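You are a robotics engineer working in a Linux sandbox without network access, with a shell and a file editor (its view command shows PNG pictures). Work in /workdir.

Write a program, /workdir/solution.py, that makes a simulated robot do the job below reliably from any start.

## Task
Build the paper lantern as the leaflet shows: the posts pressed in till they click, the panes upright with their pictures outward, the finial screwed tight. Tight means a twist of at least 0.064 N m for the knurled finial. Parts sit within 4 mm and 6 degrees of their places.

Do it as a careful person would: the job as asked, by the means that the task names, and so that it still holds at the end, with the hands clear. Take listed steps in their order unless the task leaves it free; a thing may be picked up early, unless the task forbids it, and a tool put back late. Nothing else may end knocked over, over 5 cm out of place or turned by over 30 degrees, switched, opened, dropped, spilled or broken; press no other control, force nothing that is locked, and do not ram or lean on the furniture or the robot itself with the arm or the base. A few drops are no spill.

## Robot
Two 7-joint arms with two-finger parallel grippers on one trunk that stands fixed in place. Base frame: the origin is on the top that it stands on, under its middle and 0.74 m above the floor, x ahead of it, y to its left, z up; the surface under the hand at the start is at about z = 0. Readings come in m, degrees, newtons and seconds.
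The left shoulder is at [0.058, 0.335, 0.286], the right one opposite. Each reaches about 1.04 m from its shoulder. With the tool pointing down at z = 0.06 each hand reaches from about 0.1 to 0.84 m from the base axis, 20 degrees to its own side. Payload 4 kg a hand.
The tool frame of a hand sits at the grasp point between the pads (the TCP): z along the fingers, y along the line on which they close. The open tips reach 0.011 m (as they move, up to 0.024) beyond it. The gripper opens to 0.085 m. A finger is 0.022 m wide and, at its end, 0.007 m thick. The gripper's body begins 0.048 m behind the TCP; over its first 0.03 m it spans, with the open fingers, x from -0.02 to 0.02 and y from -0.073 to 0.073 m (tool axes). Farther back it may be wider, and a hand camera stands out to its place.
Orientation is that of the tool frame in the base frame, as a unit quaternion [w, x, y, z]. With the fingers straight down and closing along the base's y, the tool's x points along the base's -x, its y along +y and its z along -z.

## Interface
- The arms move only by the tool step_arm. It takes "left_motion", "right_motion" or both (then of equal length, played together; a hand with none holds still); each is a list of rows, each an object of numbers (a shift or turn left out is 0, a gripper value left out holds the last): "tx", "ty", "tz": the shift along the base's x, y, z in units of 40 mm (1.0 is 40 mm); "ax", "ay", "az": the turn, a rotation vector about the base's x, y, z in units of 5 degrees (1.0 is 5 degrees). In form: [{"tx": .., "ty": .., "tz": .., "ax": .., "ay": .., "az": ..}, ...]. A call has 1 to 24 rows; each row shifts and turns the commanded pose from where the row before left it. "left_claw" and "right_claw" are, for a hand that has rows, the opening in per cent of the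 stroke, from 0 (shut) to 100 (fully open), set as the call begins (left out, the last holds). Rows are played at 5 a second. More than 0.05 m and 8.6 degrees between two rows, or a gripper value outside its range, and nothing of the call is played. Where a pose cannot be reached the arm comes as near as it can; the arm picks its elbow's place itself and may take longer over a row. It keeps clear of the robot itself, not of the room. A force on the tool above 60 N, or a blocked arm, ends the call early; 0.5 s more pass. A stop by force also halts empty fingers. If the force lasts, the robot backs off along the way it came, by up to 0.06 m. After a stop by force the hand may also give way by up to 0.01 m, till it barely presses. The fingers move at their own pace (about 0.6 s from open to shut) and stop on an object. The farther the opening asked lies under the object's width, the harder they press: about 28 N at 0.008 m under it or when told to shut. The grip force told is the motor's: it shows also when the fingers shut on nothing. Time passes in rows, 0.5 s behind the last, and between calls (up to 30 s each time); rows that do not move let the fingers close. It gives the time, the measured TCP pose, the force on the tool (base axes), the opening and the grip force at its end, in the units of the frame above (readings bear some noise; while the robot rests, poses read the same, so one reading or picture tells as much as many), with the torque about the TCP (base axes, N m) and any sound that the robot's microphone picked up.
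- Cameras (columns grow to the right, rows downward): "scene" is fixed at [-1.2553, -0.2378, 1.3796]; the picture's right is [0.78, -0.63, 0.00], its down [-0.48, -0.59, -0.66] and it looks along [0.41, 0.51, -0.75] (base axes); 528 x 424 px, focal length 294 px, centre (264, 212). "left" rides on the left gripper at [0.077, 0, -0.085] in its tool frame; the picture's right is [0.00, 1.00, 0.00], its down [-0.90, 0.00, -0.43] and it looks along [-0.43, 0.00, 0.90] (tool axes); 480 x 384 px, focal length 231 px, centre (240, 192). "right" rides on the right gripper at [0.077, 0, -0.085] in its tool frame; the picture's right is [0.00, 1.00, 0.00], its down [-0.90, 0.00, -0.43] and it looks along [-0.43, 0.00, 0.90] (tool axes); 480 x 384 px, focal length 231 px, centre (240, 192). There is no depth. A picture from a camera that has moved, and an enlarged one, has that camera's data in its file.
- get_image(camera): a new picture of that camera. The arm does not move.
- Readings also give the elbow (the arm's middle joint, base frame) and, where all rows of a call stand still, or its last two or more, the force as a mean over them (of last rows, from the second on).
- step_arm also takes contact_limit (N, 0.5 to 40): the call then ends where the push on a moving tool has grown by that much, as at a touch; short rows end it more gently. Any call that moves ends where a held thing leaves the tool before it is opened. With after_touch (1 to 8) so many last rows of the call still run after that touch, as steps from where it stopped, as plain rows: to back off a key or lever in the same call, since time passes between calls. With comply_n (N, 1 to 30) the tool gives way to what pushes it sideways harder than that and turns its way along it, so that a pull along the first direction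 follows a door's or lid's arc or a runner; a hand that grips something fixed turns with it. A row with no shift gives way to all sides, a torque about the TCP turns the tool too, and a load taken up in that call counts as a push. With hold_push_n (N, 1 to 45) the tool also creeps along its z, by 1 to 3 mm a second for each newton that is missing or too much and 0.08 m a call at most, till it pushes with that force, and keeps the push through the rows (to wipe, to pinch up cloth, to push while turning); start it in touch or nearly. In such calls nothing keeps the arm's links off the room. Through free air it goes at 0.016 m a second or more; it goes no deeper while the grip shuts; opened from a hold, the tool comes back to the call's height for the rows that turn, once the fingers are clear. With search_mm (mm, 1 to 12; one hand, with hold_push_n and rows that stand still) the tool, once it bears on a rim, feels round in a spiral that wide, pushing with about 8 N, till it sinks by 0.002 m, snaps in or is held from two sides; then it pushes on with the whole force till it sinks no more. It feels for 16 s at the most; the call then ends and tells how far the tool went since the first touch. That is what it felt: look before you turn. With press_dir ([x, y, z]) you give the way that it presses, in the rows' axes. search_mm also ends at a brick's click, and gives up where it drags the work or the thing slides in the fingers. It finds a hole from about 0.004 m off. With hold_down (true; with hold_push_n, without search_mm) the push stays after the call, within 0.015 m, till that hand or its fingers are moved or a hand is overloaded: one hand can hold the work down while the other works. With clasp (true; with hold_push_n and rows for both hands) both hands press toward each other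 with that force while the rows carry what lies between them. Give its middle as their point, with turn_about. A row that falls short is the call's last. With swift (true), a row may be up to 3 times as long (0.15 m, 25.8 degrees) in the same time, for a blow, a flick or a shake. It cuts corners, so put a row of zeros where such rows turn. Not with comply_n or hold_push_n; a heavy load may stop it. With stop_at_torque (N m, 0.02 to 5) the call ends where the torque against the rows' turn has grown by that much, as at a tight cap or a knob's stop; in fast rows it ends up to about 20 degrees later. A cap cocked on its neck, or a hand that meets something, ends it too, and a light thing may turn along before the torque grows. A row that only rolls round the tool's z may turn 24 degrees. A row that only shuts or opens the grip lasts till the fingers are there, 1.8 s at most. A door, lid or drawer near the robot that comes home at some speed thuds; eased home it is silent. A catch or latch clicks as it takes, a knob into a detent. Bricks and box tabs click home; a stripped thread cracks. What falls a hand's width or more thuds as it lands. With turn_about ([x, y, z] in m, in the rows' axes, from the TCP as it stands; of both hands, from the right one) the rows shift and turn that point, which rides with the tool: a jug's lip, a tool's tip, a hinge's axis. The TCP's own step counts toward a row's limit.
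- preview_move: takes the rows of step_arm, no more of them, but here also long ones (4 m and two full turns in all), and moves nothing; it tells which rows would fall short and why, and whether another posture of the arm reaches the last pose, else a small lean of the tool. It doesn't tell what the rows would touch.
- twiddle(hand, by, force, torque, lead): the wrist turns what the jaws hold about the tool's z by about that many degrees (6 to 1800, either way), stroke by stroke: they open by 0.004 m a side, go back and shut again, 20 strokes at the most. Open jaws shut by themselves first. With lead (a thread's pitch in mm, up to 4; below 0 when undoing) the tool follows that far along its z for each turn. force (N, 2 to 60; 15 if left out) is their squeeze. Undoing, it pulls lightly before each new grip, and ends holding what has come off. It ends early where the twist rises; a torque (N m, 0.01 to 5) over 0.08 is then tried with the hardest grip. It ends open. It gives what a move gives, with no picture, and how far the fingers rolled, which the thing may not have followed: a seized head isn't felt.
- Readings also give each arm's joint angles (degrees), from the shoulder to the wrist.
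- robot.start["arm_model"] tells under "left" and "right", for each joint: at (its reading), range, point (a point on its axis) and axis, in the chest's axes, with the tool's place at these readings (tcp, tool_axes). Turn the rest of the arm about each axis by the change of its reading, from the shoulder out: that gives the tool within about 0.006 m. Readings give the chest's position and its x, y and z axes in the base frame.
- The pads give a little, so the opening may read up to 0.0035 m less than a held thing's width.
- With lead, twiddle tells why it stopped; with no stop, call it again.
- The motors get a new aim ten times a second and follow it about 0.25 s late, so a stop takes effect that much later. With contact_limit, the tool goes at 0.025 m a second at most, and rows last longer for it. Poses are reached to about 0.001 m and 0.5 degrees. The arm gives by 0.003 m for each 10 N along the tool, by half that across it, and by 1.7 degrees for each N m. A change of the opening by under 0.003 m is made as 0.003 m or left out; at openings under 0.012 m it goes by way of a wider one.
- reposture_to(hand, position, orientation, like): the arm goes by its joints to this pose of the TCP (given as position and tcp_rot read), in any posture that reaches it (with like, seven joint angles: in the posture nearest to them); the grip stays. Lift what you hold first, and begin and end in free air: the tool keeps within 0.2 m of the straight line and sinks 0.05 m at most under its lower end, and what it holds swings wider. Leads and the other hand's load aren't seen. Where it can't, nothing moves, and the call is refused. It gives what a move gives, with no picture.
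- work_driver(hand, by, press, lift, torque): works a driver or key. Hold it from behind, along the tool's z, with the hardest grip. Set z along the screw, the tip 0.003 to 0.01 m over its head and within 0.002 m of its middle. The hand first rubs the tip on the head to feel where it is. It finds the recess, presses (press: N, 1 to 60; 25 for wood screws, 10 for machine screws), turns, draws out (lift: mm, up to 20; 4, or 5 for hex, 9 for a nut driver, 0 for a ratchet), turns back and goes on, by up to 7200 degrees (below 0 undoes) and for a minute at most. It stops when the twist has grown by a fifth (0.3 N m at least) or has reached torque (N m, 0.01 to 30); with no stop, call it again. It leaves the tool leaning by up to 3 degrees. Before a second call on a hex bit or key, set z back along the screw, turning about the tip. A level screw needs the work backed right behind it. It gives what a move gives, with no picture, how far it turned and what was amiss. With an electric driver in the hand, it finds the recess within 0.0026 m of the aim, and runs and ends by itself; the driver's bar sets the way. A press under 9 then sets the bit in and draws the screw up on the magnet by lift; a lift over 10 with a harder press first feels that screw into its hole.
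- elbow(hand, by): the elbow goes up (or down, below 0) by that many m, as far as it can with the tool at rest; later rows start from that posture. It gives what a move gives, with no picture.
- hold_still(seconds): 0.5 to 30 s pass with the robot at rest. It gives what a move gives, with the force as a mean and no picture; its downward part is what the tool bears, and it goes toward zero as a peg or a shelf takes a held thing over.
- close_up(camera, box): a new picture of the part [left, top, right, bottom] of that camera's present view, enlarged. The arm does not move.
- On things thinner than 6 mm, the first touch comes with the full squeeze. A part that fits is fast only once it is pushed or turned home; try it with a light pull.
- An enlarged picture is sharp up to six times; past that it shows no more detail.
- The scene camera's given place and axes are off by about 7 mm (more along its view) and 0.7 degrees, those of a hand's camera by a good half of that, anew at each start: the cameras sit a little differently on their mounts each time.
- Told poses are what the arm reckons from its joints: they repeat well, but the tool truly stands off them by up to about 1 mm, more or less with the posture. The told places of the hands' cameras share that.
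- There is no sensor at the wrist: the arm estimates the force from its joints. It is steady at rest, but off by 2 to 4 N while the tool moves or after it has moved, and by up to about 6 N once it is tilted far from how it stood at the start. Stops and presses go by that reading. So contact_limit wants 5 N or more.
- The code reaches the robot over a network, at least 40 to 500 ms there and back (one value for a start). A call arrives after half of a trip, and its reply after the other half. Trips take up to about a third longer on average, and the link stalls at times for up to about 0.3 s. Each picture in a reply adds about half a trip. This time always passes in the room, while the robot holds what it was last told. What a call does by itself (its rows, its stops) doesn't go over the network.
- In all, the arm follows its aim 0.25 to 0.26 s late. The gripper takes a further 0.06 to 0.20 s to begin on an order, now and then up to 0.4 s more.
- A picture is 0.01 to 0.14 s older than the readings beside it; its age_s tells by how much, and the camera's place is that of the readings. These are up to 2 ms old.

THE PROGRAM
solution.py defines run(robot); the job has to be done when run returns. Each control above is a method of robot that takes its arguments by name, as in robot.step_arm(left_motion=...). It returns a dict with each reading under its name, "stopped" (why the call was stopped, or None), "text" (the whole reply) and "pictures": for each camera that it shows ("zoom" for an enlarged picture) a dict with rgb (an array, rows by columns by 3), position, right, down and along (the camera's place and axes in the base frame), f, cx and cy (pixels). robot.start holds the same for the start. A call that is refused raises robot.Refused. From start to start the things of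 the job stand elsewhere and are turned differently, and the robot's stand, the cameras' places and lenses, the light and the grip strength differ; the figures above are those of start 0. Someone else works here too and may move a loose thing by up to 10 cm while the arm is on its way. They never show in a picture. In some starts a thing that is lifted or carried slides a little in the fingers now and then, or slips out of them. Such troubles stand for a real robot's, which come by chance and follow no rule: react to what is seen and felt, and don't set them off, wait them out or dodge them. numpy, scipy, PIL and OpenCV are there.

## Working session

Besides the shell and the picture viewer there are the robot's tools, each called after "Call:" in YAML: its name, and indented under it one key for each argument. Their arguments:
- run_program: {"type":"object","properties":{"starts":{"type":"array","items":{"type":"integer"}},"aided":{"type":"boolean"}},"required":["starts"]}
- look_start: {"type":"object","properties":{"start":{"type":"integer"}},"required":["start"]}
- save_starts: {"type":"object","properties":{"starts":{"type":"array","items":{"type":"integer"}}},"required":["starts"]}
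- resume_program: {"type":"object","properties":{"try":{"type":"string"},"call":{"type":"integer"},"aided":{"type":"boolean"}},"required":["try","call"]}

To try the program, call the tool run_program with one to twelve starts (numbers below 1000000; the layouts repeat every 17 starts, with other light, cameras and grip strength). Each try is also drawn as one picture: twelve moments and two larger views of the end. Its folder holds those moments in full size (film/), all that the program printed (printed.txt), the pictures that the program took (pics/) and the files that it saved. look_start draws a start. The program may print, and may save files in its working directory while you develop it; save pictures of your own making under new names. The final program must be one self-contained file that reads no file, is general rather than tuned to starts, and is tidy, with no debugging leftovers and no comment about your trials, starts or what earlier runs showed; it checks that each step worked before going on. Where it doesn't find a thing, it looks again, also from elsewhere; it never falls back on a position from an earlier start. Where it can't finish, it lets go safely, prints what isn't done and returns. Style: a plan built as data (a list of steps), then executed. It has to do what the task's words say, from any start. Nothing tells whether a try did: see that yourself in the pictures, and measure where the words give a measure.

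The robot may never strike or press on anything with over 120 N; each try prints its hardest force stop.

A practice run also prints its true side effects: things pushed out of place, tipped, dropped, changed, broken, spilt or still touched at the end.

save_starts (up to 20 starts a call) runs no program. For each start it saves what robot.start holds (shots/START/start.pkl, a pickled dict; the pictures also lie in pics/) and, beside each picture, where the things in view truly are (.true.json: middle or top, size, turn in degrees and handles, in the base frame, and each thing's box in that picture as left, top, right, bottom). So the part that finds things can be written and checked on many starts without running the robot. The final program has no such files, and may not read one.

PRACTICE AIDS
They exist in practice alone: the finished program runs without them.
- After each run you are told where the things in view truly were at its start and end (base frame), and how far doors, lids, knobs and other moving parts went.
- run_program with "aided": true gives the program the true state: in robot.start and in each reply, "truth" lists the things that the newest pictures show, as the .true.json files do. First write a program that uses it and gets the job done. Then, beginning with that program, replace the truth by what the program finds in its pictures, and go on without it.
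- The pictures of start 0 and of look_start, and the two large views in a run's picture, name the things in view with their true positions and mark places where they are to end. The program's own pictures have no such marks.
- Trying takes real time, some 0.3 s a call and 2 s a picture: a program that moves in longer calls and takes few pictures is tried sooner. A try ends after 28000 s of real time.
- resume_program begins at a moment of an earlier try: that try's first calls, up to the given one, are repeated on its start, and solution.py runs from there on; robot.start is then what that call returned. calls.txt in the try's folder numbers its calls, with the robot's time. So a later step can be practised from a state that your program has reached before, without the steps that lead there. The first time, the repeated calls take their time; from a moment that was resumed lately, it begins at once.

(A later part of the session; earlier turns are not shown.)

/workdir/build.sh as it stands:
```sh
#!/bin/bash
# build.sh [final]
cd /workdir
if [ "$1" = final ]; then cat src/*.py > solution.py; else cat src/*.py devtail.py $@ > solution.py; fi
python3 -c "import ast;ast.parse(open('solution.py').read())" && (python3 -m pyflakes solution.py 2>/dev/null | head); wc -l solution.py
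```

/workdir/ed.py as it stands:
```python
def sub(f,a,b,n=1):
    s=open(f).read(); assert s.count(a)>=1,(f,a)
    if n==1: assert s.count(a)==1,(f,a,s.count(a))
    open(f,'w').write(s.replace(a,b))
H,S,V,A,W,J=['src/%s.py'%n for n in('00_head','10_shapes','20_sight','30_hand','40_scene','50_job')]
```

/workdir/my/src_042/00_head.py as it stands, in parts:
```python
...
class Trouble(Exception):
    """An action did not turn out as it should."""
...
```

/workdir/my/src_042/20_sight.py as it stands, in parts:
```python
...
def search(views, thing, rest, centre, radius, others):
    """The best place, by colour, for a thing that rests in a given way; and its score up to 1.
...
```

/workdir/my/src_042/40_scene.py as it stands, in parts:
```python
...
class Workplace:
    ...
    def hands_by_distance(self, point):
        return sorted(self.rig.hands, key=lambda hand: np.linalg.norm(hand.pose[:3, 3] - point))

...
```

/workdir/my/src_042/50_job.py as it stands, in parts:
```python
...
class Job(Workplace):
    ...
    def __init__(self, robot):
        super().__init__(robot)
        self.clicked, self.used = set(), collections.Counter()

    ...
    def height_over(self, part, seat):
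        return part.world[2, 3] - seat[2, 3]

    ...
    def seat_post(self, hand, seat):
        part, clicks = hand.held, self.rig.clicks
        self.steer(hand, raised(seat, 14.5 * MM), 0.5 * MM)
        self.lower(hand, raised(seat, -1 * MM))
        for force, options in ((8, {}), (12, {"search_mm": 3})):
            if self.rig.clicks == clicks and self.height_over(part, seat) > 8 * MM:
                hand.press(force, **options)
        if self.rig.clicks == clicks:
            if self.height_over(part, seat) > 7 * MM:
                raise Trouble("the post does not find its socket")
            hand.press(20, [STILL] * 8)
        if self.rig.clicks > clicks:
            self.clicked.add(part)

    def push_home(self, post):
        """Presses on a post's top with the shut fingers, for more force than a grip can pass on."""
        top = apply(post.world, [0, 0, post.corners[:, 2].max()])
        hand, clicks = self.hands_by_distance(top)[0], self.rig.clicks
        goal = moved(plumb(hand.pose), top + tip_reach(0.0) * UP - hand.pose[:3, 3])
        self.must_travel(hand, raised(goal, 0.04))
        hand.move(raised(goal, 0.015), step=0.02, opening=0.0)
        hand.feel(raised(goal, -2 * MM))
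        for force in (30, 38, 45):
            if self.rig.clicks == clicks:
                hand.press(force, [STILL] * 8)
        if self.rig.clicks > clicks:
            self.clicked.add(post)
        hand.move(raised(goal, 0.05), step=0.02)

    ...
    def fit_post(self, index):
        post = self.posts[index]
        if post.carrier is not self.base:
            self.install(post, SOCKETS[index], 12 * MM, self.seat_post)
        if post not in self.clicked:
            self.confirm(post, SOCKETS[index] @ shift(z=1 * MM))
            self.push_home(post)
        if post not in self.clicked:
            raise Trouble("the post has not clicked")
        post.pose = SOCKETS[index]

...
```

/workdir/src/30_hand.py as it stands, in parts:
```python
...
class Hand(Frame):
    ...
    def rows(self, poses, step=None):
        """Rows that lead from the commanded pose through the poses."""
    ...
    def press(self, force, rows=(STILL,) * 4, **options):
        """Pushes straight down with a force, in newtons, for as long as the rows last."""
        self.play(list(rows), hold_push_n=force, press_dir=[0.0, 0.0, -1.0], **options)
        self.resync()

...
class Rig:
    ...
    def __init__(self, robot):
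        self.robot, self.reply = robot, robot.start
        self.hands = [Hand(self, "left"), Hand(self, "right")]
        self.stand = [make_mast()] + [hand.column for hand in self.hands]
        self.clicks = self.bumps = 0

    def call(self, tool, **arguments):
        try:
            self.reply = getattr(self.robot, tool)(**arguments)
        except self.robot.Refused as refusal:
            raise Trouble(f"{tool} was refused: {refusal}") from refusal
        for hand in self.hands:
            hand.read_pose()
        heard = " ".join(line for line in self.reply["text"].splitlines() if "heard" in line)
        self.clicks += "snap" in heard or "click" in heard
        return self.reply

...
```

Call:
resume_program:
  try: "042_start1019"
  call: 157

```text
start 1019: the program ran to its end; ended at 252 s after 0 calls; force stops 0; side effects: lantern post is still touched; picture: runs/045_start1019/film.png
truly, at the start (base frame, m): battery tea light middle [0.46, 0.009, 0.019], turned 78.0 degrees; star pane middle [0.261, 0.261, 0.058], turned -87.0 degrees; tree pane middle [0.194, 0.141, 0.058], turned -87.0 degrees; moon pane middle [0.187, 0.257, 0.058], turned -87.0 degrees; house pane middle [0.274, 0.146, 0.058], turned -87.0 degrees; lantern roof middle [0.385, -0.231, 0.029], turned -109.0 degrees; grooved post middle [0.158, -0.34, 0.069], turned -58.0 degrees; grooved post middle [0.209, -0.308, 0.069], turned -58.0 degrees; grooved post middle [0.19, -0.39, 0.069], turned -58.0 degrees; grooved post middle [0.241, -0.358, 0.069], turned -58.0 degrees; leaflet middle [0.604, -0.07, 0.133], turned -90.0 degrees; folded pink t-shirt middle [0.539, 0.285, 0.031], turned 91.0 degrees; folded pink t-shirt middle [0.54, 0.294, 0.01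], turned 89.0 degrees; teal pen cap middle [0.501, -0.724, 0.036], turned 90.0 degrees; lantern base middle [0.3, -0.05, 0.013], turned -90.0 degrees; post rack middle [0.2, -0.349, 0.011], turned -58.0 degrees
truly, at the end (base frame, m): battery tea light middle [0.46, 0.009, 0.019], turned 78.0 degrees; star pane middle [0.261, 0.261, 0.058], turned -87.0 degrees; tree pane middle [0.194, 0.141, 0.058], turned -87.0 degrees; moon pane middle [0.187, 0.257, 0.058], turned -87.0 degrees; house pane middle [0.274, 0.146, 0.058], turned -87.0 degrees; lantern roof middle [0.385, -0.231, 0.029], turned -109.0 degrees; grooved post middle [0.345, -0.005, 0.073], turned -90.0 degrees; grooved post middle [0.209, -0.308, 0.069], turned -58.0 degrees; grooved post middle [0.19, -0.39, 0.069], turned -58.0 degrees; grooved post middle [0.241, -0.358, 0.069], turned -58.0 degrees; knurled finial middle [0.37, 0.13, 0.016], turned -61.0 degrees; lantern base middle [0.3, -0.05, 0.013], turned -90.0 degrees; leaflet middle [0.604, -0.07, 0.133], turned -90.0 degrees; pane rack middle [0.227, 0.201, 0.011], turned -87.0 degrees; folded pink t-shirt middle [0.539, 0.285, 0.031], turned 91.0 degrees; post rack middle [0.2, -0.349, 0.011], turned -58.0 degrees
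time: 252.0 | left_position: [0.3456, -0.0044, 0.1561] | left_wrist_force: [-4.2, 9.2, 30.9] | left_mean force: [-3.53, 8.19, 26.48] | left_wrist_torque: [-0.02, 0.27, 0.0] | left_grip_width: 0.0 | left_grasp_force: 20.1 | right_position: [0.32, -0.1558, 0.3192] | right_wrist_force: [-0.6, -1.9, 2.8] | right_mean force: [-0.57, -1.89, 2.83] | right_wrist_torque: [0.3, -0.14, 0.13] | right_grip_width: 0.0853 | right_grasp_force: 0.1
```

```bash
cd /workdir && grep -h -E "hold_push_n': (20|30|38|45)" runs/0[2-4]*/log.txt | sed -E "s/.*hold_push_n': ([0-9]+).*J[-0-9,]+ ?(.*)/\1 \2/" | cut -c1-90 | sort | uniq -c | sort -rn | head -20; echo; grep -h "heard: snap" runs/0[0-4]*/log.txt | sed -E "s/.*n[0-9]+ (\{[^}]*\})? ?P.*/\1/" | sort | uniq -c | sort -rn | head
```

```text
    293 20 heard: snap
     34 30 heard: snap
     29 20 

    343 {'hold_push_n': 20}
     44 {'hold_push_n': 30}
      3 {'hold_push_n': 12, 'search_mm': 3}
      2 {'contact_limit': 6.0}
```

```bash
cd /workdir && cat > solution.py <<'E'
def run(robot):
    print(' | '.join(l for l in robot.start['text'].split('\n') if not any(k in l for k in ('chest','elbow','tcp_rot','joint','right_','torque'))))
E
```

```text
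(no output)
```

Call:
resume_program:
  try: "042_start1019"
  call: 148

```text
start 1019: the program ran to its end; ended at 242 s after 0 calls; force stops 0; side effects: none; picture: runs/046_start1019/film.png
truly, at the start (base frame, m): battery tea light middle [0.46, 0.009, 0.019], turned 78.0 degrees; star pane middle [0.261, 0.261, 0.058], turned -87.0 degrees; tree pane middle [0.194, 0.141, 0.058], turned -87.0 degrees; moon pane middle [0.187, 0.257, 0.058], turned -87.0 degrees; house pane middle [0.274, 0.146, 0.058], turned -87.0 degrees; lantern roof middle [0.385, -0.231, 0.029], turned -109.0 degrees; grooved post middle [0.158, -0.34, 0.069], turned -58.0 degrees; grooved post middle [0.209, -0.308, 0.069], turned -58.0 degrees; grooved post middle [0.19, -0.39, 0.069], turned -58.0 degrees; grooved post middle [0.241, -0.358, 0.069], turned -58.0 degrees; leaflet middle [0.604, -0.07, 0.133], turned -90.0 degrees; folded pink t-shirt middle [0.539, 0.285, 0.031], turned 91.0 degrees; folded pink t-shirt middle [0.54, 0.294, 0.01], turned 89.0 degrees; teal pen cap middle [0.501, -0.724, 0.036], turned 90.0 degrees; lantern base middle [0.3, -0.05, 0.013], turned -90.0 degrees; post rack middle [0.2, -0.349, 0.011], turned -58.0 degrees
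truly, at the end (base frame, m): battery tea light middle [0.46, 0.009, 0.019], turned 78.0 degrees; star pane middle [0.261, 0.261, 0.058], turned -87.0 degrees; tree pane middle [0.194, 0.141, 0.058], turned -87.0 degrees; moon pane middle [0.187, 0.257, 0.058], turned -87.0 degrees; house pane middle [0.274, 0.146, 0.058], turned -87.0 degrees; lantern roof middle [0.385, -0.231, 0.029], turned -109.0 degrees; grooved post middle [0.345, -0.005, 0.073], turned -90.0 degrees; grooved post middle [0.209, -0.308, 0.069], turned -58.0 degrees; grooved post middle [0.19, -0.39, 0.069], turned -58.0 degrees; grooved post middle [0.241, -0.358, 0.069], turned -58.0 degrees; knurled finial middle [0.37, 0.13, 0.016], turned -61.0 degrees; lantern base middle [0.3, -0.05, 0.013], turned -90.0 degrees; leaflet middle [0.604, -0.07, 0.133], turned -90.0 degrees; pane rack middle [0.227, 0.201, 0.011], turned -87.0 degrees; folded pink t-shirt middle [0.539, 0.285, 0.031], turned 91.0 degrees; folded pink t-shirt middle [0.54, 0.294, 0.01], turned 89.0 degrees
time: 241.7 | left_position: [0.3464, -0.0053, 0.1219] | left_wrist_force: [0.4, 0.5, 1.1] | left_mean force: [0.45, 0.54, 1.21] | left_grip_width: 0.032 | left_grasp_force: 0.0 | heard: snap
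```

```bash
cd /workdir && cat > e.py <<'E'
from ed import *
sub(A,'''        self.clicks = self.bumps = 0
''','''        self.clicked, self.bumps = False, 0
''')
sub(A,'''        self.clicks += "snap" in heard or "click" in heard''','''        self.clicked |= "snap" in heard or "click" in heard''')
sub(J,'''        self.clicked, self.used = set(), collections.Counter()''','''        self.used = collections.Counter()''')
sub(J,'''        part, clicks = hand.held, self.rig.clicks
''','''        part, self.rig.clicked = hand.held, False
''')
sub(J,'''            if self.rig.clicks == clicks and self.height_over(part, seat) > 8 * MM:
                hand.press(force, **options)
        if self.rig.clicks == clicks:
''','''            if not self.rig.clicked and self.height_over(part, seat) > 8 * MM:
                hand.press(force, **options)
        if not self.rig.clicked:
''')
sub(J,'''        if self.rig.clicks > clicks:
            self.clicked.add(part)
''','')
sub(J,'''        hand, clicks = self.hands_by_distance(top)[0], self.rig.clicks
''','''        hand = self.hands_by_distance(top)[0]
''')
sub(J,'''            if self.rig.clicks == clicks:
                hand.press(force, [STILL] * 8)
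        if self.rig.clicks > clicks:
            self.clicked.add(post)
''','''            if not self.rig.clicked:
                hand.press(force, [STILL] * 8)
''')
sub(J,'''        post = self.posts[index]
        if post.carrier''','''        """Seats a post and presses it till it clicks; the click may come as the fingers let go."""
        post = self.posts[index]
        if post.carrier''')
sub(J,'''        if post not in self.clicked:
            self.confirm''','''        if not self.rig.clicked:
            self.confirm''')
sub(J,'''        if post not in self.clicked:
            raise Trouble("the post has not clicked")
        post.pose = SOCKETS[index]
''','''        if not self.rig.clicked:
            raise Trouble("the post has not clicked")
        post.pose, self.rig.clicked = SOCKETS[index], False
''')
E
PYTHONPATH=. python3 e.py && grep -n "click" src/*.py devtail.py; ./build.sh final; cp solution.py my/final_047.py
grep -v preview_move runs/042_start1021/calls.txt | awk '$2>500 && $2<760' | awk '{printf "%s:%s:%s ", $1,$2,substr($4,1,2)}' | cut -c1-2600; echo; ls runs/042_start1021/pics/*.png | sed 's/.*\///;s/_zoom.png//' | sort -n | tr '\n' ' '
```

```text
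src/30_hand.py:331:        self.clicked, self.bumps = False, 0
src/30_hand.py:341:        self.clicked |= "snap" in heard or "click" in heard
src/50_job.py:498:        part, self.rig.clicked = hand.held, False
src/50_job.py:502:            if not self.rig.clicked and self.height_over(part, seat) > 8 * MM:
src/50_job.py:504:        if not self.rig.clicked:
src/50_job.py:518:            if not self.rig.clicked:
src/50_job.py:714:        """Seats a post and presses it till it clicks; the click may come as the fingers let go."""
src/50_job.py:718:        if not self.rig.clicked:
src/50_job.py:721:        if not self.rig.clicked:
src/50_job.py:722:            raise Trouble("the post has not clicked")
src/50_job.py:723:        post.pose, self.rig.clicked = SOCKETS[index], False
2708 solution.py
324:502.5:st 325:505.4:st 326:505.5:cl 327:507.4:st 328:508.3:st 329:508.5:cl 331:511.8:st 332:514.7:st 333:517.5:st 334:519.4:st 335:519.6:cl 336:522.1:st 337:523.0:st 338:523.2:cl 339:523.6:cl 340:526.0:st 341:526.9:st 342:527.1:cl 343:527.5:cl 344:530.2:st 345:531.3:st 346:532.3:st 347:533.4:st 348:536.5:st 349:538.0:st 350:539.0:st 351:542.4:st 352:543.9:st 353:545.0:st 354:548.1:st 356:549.8:st 358:551.1:st 359:551.3:cl 360:553.2:st 361:554.1:st 362:554.2:cl 363:554.6:cl 364:557.3:st 365:558.4:st 366:559.5:st 367:562.8:st 368:564.4:st 369:565.4:st 370:568.5:st 371:570.0:st 372:571.1:st 373:572.1:st 374:573.2:st 375:574.3:st 376:577.5:st 378:579.1:st 380:580.5:st 381:580.6:cl 382:582.5:st 383:583.4:st 384:583.6:cl 385:584.0:cl 386:586.6:st 387:587.7:st 388:591.2:st 389:592.7:st 390:593.8:st 391:597.4:st 392:599.0:st 393:600.1:st 394:603.5:st 396:605.1:st 398:606.5:st 399:606.6:cl 400:608.5:st 401:609.4:st 402:609.6:cl 403:609.9:cl 404:612.6:st 405:613.6:st 406:614.7:st 407:615.8:st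 408:616.9:st 409:620.2:st 410:621.7:st 411:622.8:st 412:626.2:st 413:627.7:st 414:628.8:st 415:632.3:st 417:633.9:st 419:635.3:st 420:635.4:cl 421:637.3:st 422:638.2:st 423:638.4:cl 424:638.8:cl 425:641.5:st 426:642.3:st 427:642.5:cl 428:642.9:cl 429:645.8:st 430:646.9:st 431:647.9:st 432:652.4:st 433:656.7:st 434:658.8:st 435:660.7:st 436:660.9:cl 437:661.1:cl 439:665.6:st 440:668.5:st 441:670.3:st 443:673.7:st 444:676.6:st 446:677.0:cl 447:678.4:st 448:681.0:st 449:681.2:cl 450:683.2:st 452:685.1:st 454:687.7:st 455:690.2:st 456:690.3:cl 457:692.2:st 458:693.1:st 459:693.3:cl 461:695.8:st 462:696.0:cl 463:699.0:st 464:700.1:st 465:701.1:st 466:702.2:st 467:703.3:st 468:707.8:st 469:712.1:st 470:713.7:st 471:715.6:st 472:715.8:cl 473:716.1:cl 475:719.7:st 477:722.4:st 478:724.8:st 480:725.2:cl 481:726.6:st 482:729.1:st 483:729.3:cl 484:731.3:st 486:733.9:st 488:736.3:st 505:740.9:st 506:746.1:re 508:748.5:st 509:751.4:st 510:754.3:st 511:757.1:st 512:758.8:st 513:759.0:cl 

000_left.png 000_right.png 000_scene.png 016_left.png 020_left.png 025_right.png 029_right.png 036 041 046 049 061 066 070 074 078 083 090 095 101 105 120 124 137 141 155 160 170 174 181 184 187 203 206 212 217 220 234 237 244 248 251 267 270 276 281 289 311 314 321 326 329 337 338 343 348 351 356 359 368 371 377 380 381 384 385 402 405 406 425 428 429 444 447 448 466 469 470 473 474 483 484 493 496 503 506 510 520 521 528 531 562 565 568 579 580 589 592 599 602 609 619 620 632 635 641 644 647 652 653 662 666 672 675 681 694 695 704 708 720 721 
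```

```bash
cd /workdir && cat > o_sheet.py <<'E'
import sys
from PIL import Image, ImageDraw
d=sys.argv[1]; ns=sys.argv[2:]
W,H=480,384; C=4
sheet=Image.new('RGB',(W*C,H*((len(ns)+C-1)//C)))
for i,n in enumerate(ns):
    im=Image.open(f'runs/{d}/pics/{n}_zoom.png').convert('RGB').resize((W,H)).rotate(180)
    ImageDraw.Draw(im).text((4,4),n,fill=(255,255,0)); sheet.paste(im,(i%C*W,i//C*H))
sheet.save('my/sheet.png')
E
python3 o_sheet.py 042_start1021 380 381 384 385 405 406 473 474
```

```text
(no output)
```

View /workdir/my/sheet.png

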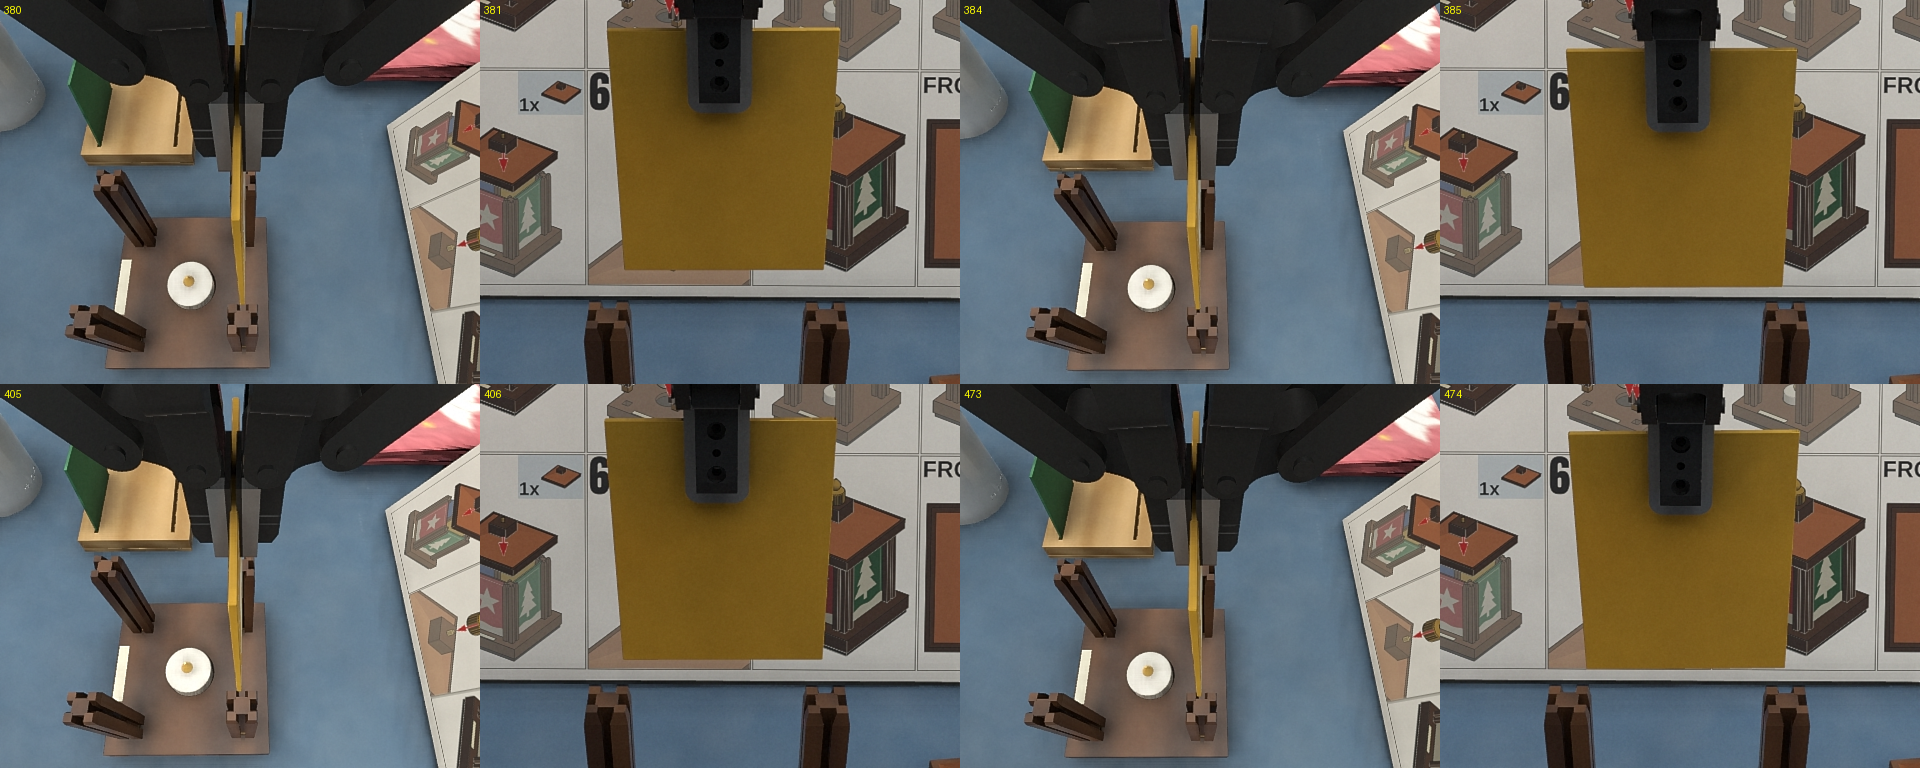

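```bash
cd /workdir && ./build.sh
```

```text
2823 solution.py
```

Call:
run_program:
  starts: [1021,1019]
  aided: true

```text
start 1021: the program ran to its end; ended at 1105 s after 604 calls; force stops 0; side effects: none; picture: runs/047_start1021/film.png
truly, at the start (base frame, m): battery tea light middle [0.242, -0.277, 0.019], turned 176.0 degrees; star pane middle [0.268, 0.406, 0.058], turned -90.0 degrees; tree pane middle [0.194, 0.29, 0.058], turned -90.0 degrees; moon pane middle [0.194, 0.406, 0.058], turned -90.0 degrees; house pane middle [0.274, 0.29, 0.058], turned -90.0 degrees; lantern roof middle [0.378, -0.084, 0.029], turned -174.0 degrees; grooved post middle [0.211, -0.047, 0.069], turned -126.0 degrees; grooved post middle [0.26, -0.082, 0.069], turned -126.0 degrees; grooved post middle [0.176, -0.096, 0.069], turned -126.0 degrees; grooved post middle [0.225, -0.131, 0.069], turned -126.0 degrees; knurled finial middle [0.437, 0.182, 0.012], turned 46.0 degrees; leaflet middle [0.604, 0.08, 0.133], turned -90.0 degrees; folded pink t-shirt middle [0.539, 0.435, 0.031], turned 91.0 degrees; post rack middle [0.218, -0.089, 0.011], turned -126.0 degrees; folded pink t-shirt middle [0.54, 0.444, 0.01], turned 89.0 degrees; lantern base middle [0.3, 0.1, 0.013], turned -90.0 degrees
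truly, at the end (base frame, m): battery tea light middle [0.3, 0.099, 0.039], turned 175.0 degrees; star pane middle [0.254, 0.1, 0.078], turned -90.0 degrees; tree pane middle [0.299, 0.056, 0.078], turned 0.0 degrees; moon pane middle [0.3, 0.146, 0.078], turned -180.0 degrees; house pane middle [0.344, 0.101, 0.078], turned 90.0 degrees; lantern roof middle [0.3, 0.1, 0.153], turned -179.0 degrees; grooved post middle [0.255, 0.145, 0.073], turned -90.0 degrees; grooved post middle [0.345, 0.145, 0.073], turned -90.0 degrees; grooved post middle [0.255, 0.055, 0.073], turned -90.0 degrees; grooved post middle [0.345, 0.055, 0.073], turned -90.0 degrees; knurled finial middle [0.3, 0.1, 0.188], turned 102.0 degrees; teal pen cap middle [0.501, -0.574, 0.036], turned 90.0 degrees; leaflet middle [0.297, -0.785, 0.133], turned 90.0 degrees; folded pink t-shirt middle [0.539, 0.435, 0.031], turned 91.0 degrees; peg board middle [0.53, -0.6, 0.012], turned 90.0 degrees; brass ring middle [0.56, -0.574, 0.016], turned 90.0 degrees
The lantern is built.

start 1019: the program ran to its end; ended at 1020 s after 555 calls; force stops 0; side effects: none; picture: runs/047_start1019/film.png
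truly, at the start (base frame, m): battery tea light middle [0.46, 0.009, 0.019], turned 78.0 degrees; star pane middle [0.261, 0.261, 0.058], turned -87.0 degrees; tree pane middle [0.194, 0.141, 0.058], turned -87.0 degrees; moon pane middle [0.187, 0.257, 0.058], turned -87.0 degrees; house pane middle [0.274, 0.146, 0.058], turned -87.0 degrees; lantern roof middle [0.385, -0.231, 0.029], turned -109.0 degrees; grooved post middle [0.158, -0.34, 0.069], turned -58.0 degrees; grooved post middle [0.209, -0.308, 0.069], turned -58.0 degrees; grooved post middle [0.19, -0.39, 0.069], turned -58.0 degrees; grooved post middle [0.241, -0.358, 0.069], turned -58.0 degrees; leaflet middle [0.604, -0.07, 0.133], turned -90.0 degrees; folded pink t-shirt middle [0.539, 0.285, 0.031], turned 91.0 degrees; folded pink t-shirt middle [0.54, 0.294, 0.01], turned 89.0 degrees; teal pen cap middle [0.501, -0.724, 0.036], turned 90.0 degrees; lantern base middle [0.3, -0.05, 0.013], turned -90.0 degrees; post rack middle [0.2, -0.349, 0.011], turned -58.0 degrees
truly, at the end (base frame, m): battery tea light middle [0.301, -0.051, 0.039], turned 138.0 degrees; star pane middle [0.255, -0.049, 0.078], turned -90.0 degrees; tree pane middle [0.3, -0.094, 0.078], turned 0.0 degrees; moon pane middle [0.3, -0.005, 0.078], turned 180.0 degrees; house pane middle [0.344, -0.049, 0.078], turned 90.0 degrees; lantern roof middle [0.301, -0.051, 0.153], turned -90.0 degrees; grooved post middle [0.345, -0.095, 0.073], turned 90.0 degrees; grooved post middle [0.255, -0.005, 0.073], turned 0.0 degrees; grooved post middle [0.255, -0.095, 0.073], turned 0.0 degrees; grooved post middle [0.345, -0.005, 0.073], turned -90.0 degrees; knurled finial middle [0.301, -0.051, 0.188], turned -57.0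 degrees; pink t-shirt middle [0.529, 0.634, 0.03], its own corners (two of the hem, then the upper outer ends) [[0.563, 0.622, 0.002], [0.554, 0.564, 0.002], [0.573, 0.601, 0.023], [0.494, 0.633, 0.002]], the middle of its top edge [0.496, 0.57, 0.002], 21% lying open; teal pen cap middle [0.501, -0.724, 0.036], turned 90.0 degrees
The lantern is built.
```

```bash
cd /workdir && awk '/STEP sliding in the house/,/STEP sliding in the moon/' runs/047_start1021/log.txt | sed -n '/meas/,$p' | cut -c1-210 | sed 's/stopped in row \([0-9]*\).*/STOP\1/' | head -32; grep -c "heard: snap" runs/047_start1019/log.txt; cat > o_pane.py <<'E'
import glob,re,collections,sys
C=collections.Counter(); rows=[]
for f in sorted(glob.glob('runs/0[2-9]*/log.txt')):
    t=open(f).read()
    for m in re.finditer(r'STEP sliding in the (\w+) pane(.*?)(?=\nSTEP |\Z)',t,re.S):
        L=[l for l in m.group(2).split('\n') if "'contact_limit': 7.0" in l]
        st=[re.search(r'stopped in row (\d+)',l) for l in L]
        n=sum(bool(s) for s in st)
        C[(m.group(1),n)]+=1
        if n: rows.append((f[5:-8],m.group(1),[int(s.group(1)) if s else 0 for s in st],[re.search(r' n(\d+)',l).group(1) for l in L][0]))
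print(sorted(C.items()))
for r in rows[-25:]: print(r)
E
python3 o_pane.py
```

```text
   meas066 t562 house pane 0.89 (343.6 96.0 149.0|y-179.8 t0.6) 0.00/0.94/0.93/0.92/0.64/0.60 inhand [2.5, 0.2, -0.0] [-0.2, 0.0, -0.0] base (299.4 98.4 1.7|y0.1 t0.4) views 2
      #363 t564.9 step l n3  P[345.2, 97.7, 240.6] F[-0.4, 0.5, -0.8] w2.3/21 J34,14,-9,104,5,65,45 
      #364 t566.0 step l n2  P[343.8, 98.3, 240.6] F[-0.1, 0.1, -1.2] w2.3/21 J34,14,-9,104,5,65,45 
   home_in [-0.8  0.6 -0.3] -> [ 0.4  0.2 -0.3] ang 0.41
      #365 t568.8 step l n19 {'contact_limit': 7.0} P[344.3, 95.3, 231.8] F[0.6, 1.2, 0.0] w2.3/21 J36,15,-7,105,5,63,45 STOP11
      #366 t570.0 step l n3  P[344.1, 98.6, 240.0] F[-0.2, 0.6, -1.1] w2.3/20 J36,14,-7,104,5,65,45 
      #367 t571.1 step l n2  P[344.6, 100.2, 240.0] F[-0.1, 0.4, -1.2] w2.3/21 J36,14,-7,104,5,65,45 
      #368 t572.2 step l n2  P[345.2, 99.1, 241.0] F[-0.4, 0.6, -1.5] w2.3/21 J36,14,-7,103,5,65,45 
      #369 t573.2 step l n2  P[344.1, 98.6, 239.6] F[-0.1, 0.2, -1.2] w2.3/21 J36,14,-7,104,5,65,45 
      #370 t574.3 step l n2  P[344.7, 100.0, 240.8] F[-0.1, 0.2, -1.7] w2.3/21 J36,14,-7,104,5,65,45 
   home_in [0.6 0.7 0.3] -> [-0.2 -0.9 -0.5] ang 0.13
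      #371 t578.8 step l n19 {'contact_limit': 7.0} P[344.1, 103.2, 213.1] F[-0.2, -0.9, -1.3] w2.3/22 J33,14,-7,110,2,56,49 
      #372 t583.1 step l n18 {'contact_limit': 8.0} P[344.7, 102.8, 127.0] F[-0.1, -3.4, 0.8] w2.3/21 J34,22,-7,117,4,40,47 
      #373 t584.7 step l n4 {'left_claw': 19.3} P[345.2, 103.8, 126.3] F[-0.5, -0.1, -0.9] w16.1/0 J33,23,-7,117,4,40,48 
      #374 t586.6 step l n6  P[344.1, 103.8, 186.2] F[0.0, 0.1, -2.0] w16.1/0 J32,16,-8,112,3,52,49 
   fit067 t587 house pane 0.94 (344.3 98.7 26.5|y-180.0 t0.4) base 0.79  post 0.93  post 0.76  post 0.87  post 0.89  | base[-0.2,0.2,0.2,0.2,0.2,-0.1] View[1.3,0.1,-1.4,-0.2,-0.5,0.2] house[0,0,-1.2,0.2,0.2,-0.
  > read_picture house pane t587
   snow doubtful False (344.3 98.7 26.5|y-180.0 t0.4)
STEP sliding in the moon pane t587 call 376
4
[(('house', 0), 69), (('house', 1), 1), (('house', 2), 1), (('house', 3), 1), (('moon', 0), 69), (('moon', 3), 1), (('moon', 4), 1), (('star', 0), 66), (('star', 2), 1), (('tree', 0), 64), (('tree', 1), 2), (('tree', 2), 2)]
('026_start195', 'tree', [13, 0], '19')
('031_start234', 'tree', [11], '19')
('032_start234', 'house', [10, 10, 0], '19')
('032_start234', 'moon', [19, 6, 5, 5, 0], '19')
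('032_start234', 'tree', [7, 6, 0, 0], '19')
('032_start234', 'star', [8, 8, 0], '19')
('032_start245', 'house', [9, 10, 10, 0], '19')
('032_start245', 'moon', [7, 6, 9, 0], '19')
('032_start245', 'tree', [9, 9, 0], '19')
('047_start1021', 'house', [11, 0], '19')
```

```bash
cd /workdir && grep -E "meas[0-9]|lens|Frame\[" runs/047_start1021/log.txt | sed -E 's/\([-0-9. ]+\|y[-0-9.]+ t[0-9.]+\) [0-9./]+ inhand/inhand/' | cut -c1-170 | head -24; grep -E "^ +fit06[0-9]" runs/047_start1021/log.txt | cut -c1-200 | head -8; cat > o_drift.py <<'E'
import glob,re,numpy as np
R=[]
for f in sorted(glob.glob('runs/0[34]*/log.txt')):
    for m in re.finditer(r'meas\d+ t\d+ (\w+ pane) .* base \(([-\d.]+) ([-\d.]+) ([-\d.]+)\|y[-\d.]+ t([\d.]+)\)',open(f).read()):
        R.append((float(m.group(4)),float(m.group(5))))
R=np.array(R); print(len(R),np.percentile(R,[1,10,50,90,99],axis=0).round(2).T)
E
python3 o_drift.py
```

```text
   fit010 t65 base 0.92 (300.6 99.3 0.0|y-0.1 t0.0) | base[0.1,-0.1,0,0,0,-0.1] Frame[0.1,0.8,0,0.2,0,0.1] cpu0.3
   fit019 t98 base 0.94 (299.2 99.5 0.0|y-0.6 t0.0) | base[-0.1,0,0,0,0,0.2] Frame[0.8,-0.7,0.1,-0.1,-0.2,-0.1] cpu0.2
   meas038 t257 post 0.87 inhand [-0.2, 0.6, -0.4] [0.2, -0.3, -0.2] base (300.4 99.2 0.7|y-0.2 t0.1) views 2
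   meas042 t303 post 0.86 inhand [-0.8, 1.0, -1.8] [0.0, -0.5, -0.1] base (300.7 99.7 0.8|y0.1 t0.1) views 2
   meas046 t345 post 0.82 inhand [-0.7, 0.9, -1.9] [0.1, -0.6, -0.2] base (300.6 99.1 0.8|y-0.3 t0.1) views 2
   meas050 t396 post 0.89 inhand [-0.4, 1.0, -1.5] [-0.6, -0.6, -0.0] base (300.5 99.1 1.1|y0.1 t0.1) views 2
   meas059 t501 tea light 0.85 inhand [-0.8, 0.0, -0.9] [0.1, 0.0, 0.0] base (299.7 99.1 1.8|y-0.1 t0.3) views 2
   meas066 t562 house pane 0.89 inhand [2.5, 0.2, -0.0] [-0.2, 0.0, -0.0] base (299.4 98.4 1.7|y0.1 t0.4) views 2
   meas071 t622 moon pane 0.80 inhand [1.5, 1.5, -1.3] [-0.3, 0.2, 0.1] base (298.9 99.5 1.7|y-0.2 t0.1) views 2
   meas076 t689 tree pane 0.83 inhand [2.2, -0.8, -2.1] [0.2, 0.0, 0.1] base (298.6 100.6 2.3|y-0.4 t0.3) views 2
   meas081 t748 star pane 0.86 inhand [0.7, 0.9, -2.1] [-0.5, 0.0, 0.1] base (299.8 100.7 2.0|y0.0 t0.2) views 2
   meas086 t802 roof 0.91 inhand [-0.3, -0.3, -1.1] [0.0, 0.2, -0.2] base (299.7 99.0 1.8|y0.1 t0.1) views 2
   meas091 t852 finial 0.82 inhand [0.9, 0.9, -1.4] [-0.1, 1.9, -0.0] base (299.5 98.9 1.1|y-0.1 t0.2) views 2
   fit060 t510 tea light 0.99 (299.7 97.8 21.6|y0.0 t0.6) base 0.83  post 0.84  post 0.79  post 0.79  post 0.86  | base[-0.2,-0.2,0.1,-0.1,0,0.1] View[0,0.3,-0.4,0.1,0.1,0.2] tea l[0.1,-1.2,-0.3,-0.2,
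   fit061 t522 pane rack 0.93 (231.0 346.5 -0.1|y0.0 t0.0) | pane [-2.1,1.1,-0.1,0,0,0] cpu0.0
   fit062 t524 house pane 0.95 (271.4 289.0 5.8|y-0.2 t3.0) moon pane 0.93  tree pane 0.94  star pane 0.97  | house[0.6,0.5,-0.1,0,3.0,-0.3] moon [-1.8,0.4,-0.9,-0.1,4.8,0.2] tree [-1.7,0.1,-0.4,-0.4,
   fit063 t531 house pane 0.94 (271.4 289.1 5.8|y0.2 t2.9) | house[0,0.1,0,0,0,0.4] cpu0.0
   fit064 t535 house pane 0.94 (270.9 289.0 5.8|y0.0 t3.2) | house[-0.3,0,0,0,0.2,-0.1] cpu0.0
   fit065 t548 base 0.73 (299.2 98.3 1.9|y0.2 t0.5) post 0.81  post 0.70  post 0.89  post 0.87  | base[-0.3,-0.6,0,0,0,0.2] cpu0.1
   fit067 t587 house pane 0.94 (344.3 98.7 26.5|y-180.0 t0.4) base 0.79  post 0.93  post 0.76  post 0.87  post 0.89  | base[-0.2,0.2,0.2,0.2,0.2,-0.1] View[1.3,0.1,-1.4,-0.2,-0.5,0.2] house[0,0,-1.2,0
   fit068 t602 moon pane 0.94 (190.4 404.6 5.1|y-0.4 t4.5) | moon [0.6,-0.4,0,0,-0.3,-0.6] cpu0.0
177 [[0.8 1.1 1.5 1.9 2.2]
 [0.  0.1 0.2 0.3 0.5]]
```

View /workdir/runs/047_start1021/fits/066.jpg

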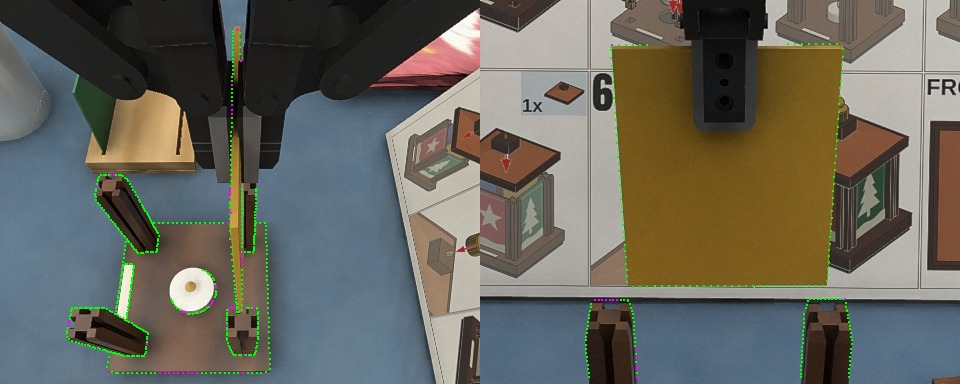

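```bash
cd /workdir && cat o_meas.py | head -50; sed -n '80,115p' devtail.py | cut -c1-260; ls runs/047_start1021 | tr '\n' ' '; cat runs/042_start1021/pics/381_zoom.json
```

```text
from o_lost import *
name='028_start209'
job=job_at(name,8); r=off.Run(name)
print([n for n in r.pic if 215<n<232])
views,_=views_of(name,[222,225])
hand=job.rig.hands[1]; hand.pose=r.view(222).tool
part=job.posts[3]
g=min(part.grasps,key=lambda g:np.dot(gap(hand.pose@inverse(g.pose),shift(.2567,-.0438,.042)@turn(z=90)),(1,MM)))
def reset():
    part.grasp=g; part.pose=inverse(g.pose); part.carrier=hand; hand.held=part
    job.base.pose=shift(.3017,.0012,.0016)
    for v,p in zip(views,P0): v.pose=p
P0=[v.pose for v in views]
reset(); t=time.time(); s=job.measure(hand,views); print(s,time.time()-t,job.base.pose[:3,3]*1e3,part.world[:3,3]*1e3,difference(P0[1],views[1].pose))
_carry=carry_out
def carry_out(job,name,action,*a):
    _J[0]=job; _p('STEP',name,_t(),'call',job.rig.robot.n)
    st={}
    for i,t in enumerate([job.base,job.leaflet,job.post_rack,job.pane_rack,*job.parts]):
        st[i]=(t.pose,None if t.carrier is None else t.carrier.name)
    _pk.dump(dict(things=st,hands=[(h.lens.pose,h.table_tint,h.mount) for h in job.rig.hands],start={k:v for k,v in job.rig.robot.start.items() if k=='arm_model'},call=job.rig.robot.n),open('state_%02d.pkl'%([s[0] for s in _PLAN]+['letting go']).index(name),'w
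    return _carry(job,name,action,*a)
_PLAN=list(PLAN)
_cg=Job.grasp_plans
def _choose(self,part,grasps,places):
    t0=_time.process_time()
    for r in _cg(self,part,grasps,places):
        g=r[1].pose
        _p('   grasp',part.name,r[0].name,'pick',_ps(part.world@g),'strain %.2f'%r[0].strain(part.world@g),'place',_ps(r[2]@g),'strain %.2f'%r[0].strain(r[2]@g),'cpu%.1f'%(_time.process_time()-t0)); yield r
Job.grasp_plans=_choose
_hi=Hand.home_in
def _home(self,goal,point,tol):
    m0=apply(goal,point)-apply(self.pose,point); _hi(self,goal,point,tol)
    _p('   home_in',(m0*1000).round(1),'->',((apply(goal,point)-apply(self.pose,point))*1000).round(1),'ang %.2f'%gap(goal,self.pose)[1])
Hand.home_in=_home
_ch=Terrain.chart
def _chart(self,views,things):
    _ch(self,views,things)
    im=np.dstack([self.bare*160,self.clutter*200+self.bare*90,np.minimum(self.height*800,255)]).astype(np.uint8)
    for t in things+_J[0].rig.stand: im[t.distance(self.grid+.012*UP)<0]=255
    cv2.imwrite('terrain.png',cv2.resize(im.transpose(1,0,2)[::-1,::-1],None,fx=2,fy=2,interpolation=0))
Terrain.chart=_chart
_ti=Trouble.__init__
def _tinit(self,*a): Exception.__init__(self,*a); _p('   TROUBLE',_t(),*a)
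Trouble.__init__=_tinit
_run=run
def run(robot):
    try: _run(_Proxy(robot))
    finally:
        _p('END',_t()); _pk.dump(_TR,open('truth.pkl','wb'))
calls.txt film film.png fits log.txt pics printed.txt solution.py state_00.pkl state_01.pkl state_02.pkl state_03.pkl state_04.pkl state_05.pkl state_06.pkl state_07.pkl state_08.pkl state_09.pkl state_10.pkl state_11.pkl state_12.pkl state_13.pkl state_14.pkl state_15.pkl state_16.pkl state_17.pkl state_18.pkl terrain.png truth.pkl {"position": [0.0368, 0.1011, 0.399], "right": [0.0022, 1.0, 0.001], "down": [0.5649, -0.0021, 0.8252], "along": [0.8252, -0.0013, -0.5649], "f": 1009.3, "cx": 240.0, "cy": 200.7, "age_s": 0.037}
```

```bash
cd /workdir && cat off.py | cut -c1-220; sed -n 1,40p o_lost.py | cut -c1-220
```

```text
# offline access to the pictures of runs
from dv import *
import json,os,re
def picture(f):
    d=json.load(open(f[:-4]+'.json')); d['rgb']=cv2.imread(f)[...,::-1]; return d
class Run:
    def __init__(s,name):
        s.dir='runs/'+name; s.name=name
        s.state=pickle.load(open(sorted(glob.glob(s.dir+'/state_*.pkl'))[-1],'rb'))
        s.truth=pickle.load(open(s.dir+'/truth.pkl','rb'))
        ns=[int(l.split()[0]) for l in open(s.dir+'/calls.txt') if 'get_image' in l or 'close_up' in l]
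        fs=sorted((f for f in glob.glob(s.dir+'/pics/*.png') if not os.path.basename(f).startswith('000')),key=lambda f:int(os.path.basename(f).split('_')[0]))
        s.pic=dict(zip(ns,fs)); s.w={}; w={'l':(85.,None),'r':(85.,None)}
        for l in open(s.dir+'/log.txt'):
            m=re.match(r'\s+#(\d+) t\S+ \w+ (\w) .* P(\[.*?\]) .* w([-\d.]+)\S* J',l)
            if m: w=dict(w); w[m[2]]=(float(m[4]),np.array(eval(m[3]))*MM); s.w[int(m[1])]=w
    def view(s,n):
        p=picture(s.pic[n]); w=s.w[max(k for k in s.w if k<n)]
        h=int(np.argmin([9 if w[k][1] is None else abs(np.linalg.norm(w[k][1]-p['position'])-.115) for k in 'lr']))
        lens,tint_,mount=s.state['hands'][h]; opening=max(0,w['lr'[h]][0]*MM)
        tool=told_camera(p)@inverse(mount)
        v=View(p,Frame(lens),[fixed('g',gripper(opening),tool)],tint_); v.tool=tool; v.h=h; v.n=n; v.opening=opening; return v
    def at(s,name,n):
        T=s.truth.get(name,{}); k=[k for k in T if k<=n]
        return T[max(k)] if k else []
# offline cases of dropped parts
import glob,pickle,numpy as np,cv2,time,sys,re,os,json
exec(''.join(open(f).read() for f in sorted(glob.glob('src/*.py'))))
import off
class Fake:
    class Refused(Exception): pass
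    def __init__(s,start): s.start=start
def job_at(name,step):
    job=Job(Fake(pickle.load(open('shots/800/start.pkl','rb'))))
    st=pickle.load(open('runs/%s/state_%02d.pkl'%(name,step),'rb'))
    things=[job.base,job.leaflet,job.post_rack,job.pane_rack,*job.parts]; by={t.name:t for t in things[:4]}
    for i,t in enumerate(things):
        t.pose,c=st['things'][i]; t.carrier=by.get(c)
    return job
def views_of(name,ns):
    r=off.Run(name); out=[]
    for n in ns:
        v=r.view(n); out.append(View(off.picture(r.pic[n]),Frame(v.lens.pose),[fixed('g',gripper(v.opening),v.tool)],v.table_tint))
    return out,r
def sheet(views,thing,others,name='my/a.png'):
    ims=[]
    for v in views:
        im=v.rgb[...,::-1].astype(np.uint8).copy(); o=Outline(v,thing,others,3*MM)
        if o.count:
            for p,w in zip(o.pixels,o.match(.4*MM)[1]):
                x,y=np.rint(p).astype(int); im[y:y+2,x:x+2]=(0,255,0) if w>.2 else (255,0,255)
        ims.append(im)
    return ims
def ps(T): return '(%.1f %.1f %.1f|az%.1f t%.1f)'%(*(T[:3,3]*1000),azimuth(T[:3,2]),angle_between(T[:3,2],UP))
if __name__=='__main__':
    for name in('023_start156','023_start157','023_start161','023_start162','023_start163'):
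        r=off.Run(name); L=open(r.dir+'/log.txt').read().split('\n')
        print(name,[(l.split()[1:5],l.split()[-1]) for l in L if l.startswith('STEP')][-2:],[(n,os.path.basename(f)[4]) for n,f in r.pic.items()][-26:] if name!='023_start161' else [(n,os.path.basename(f)[4]) for n,f in 
    for name,ns,pts in(('023_start157',[215],[]),):
        pass
```

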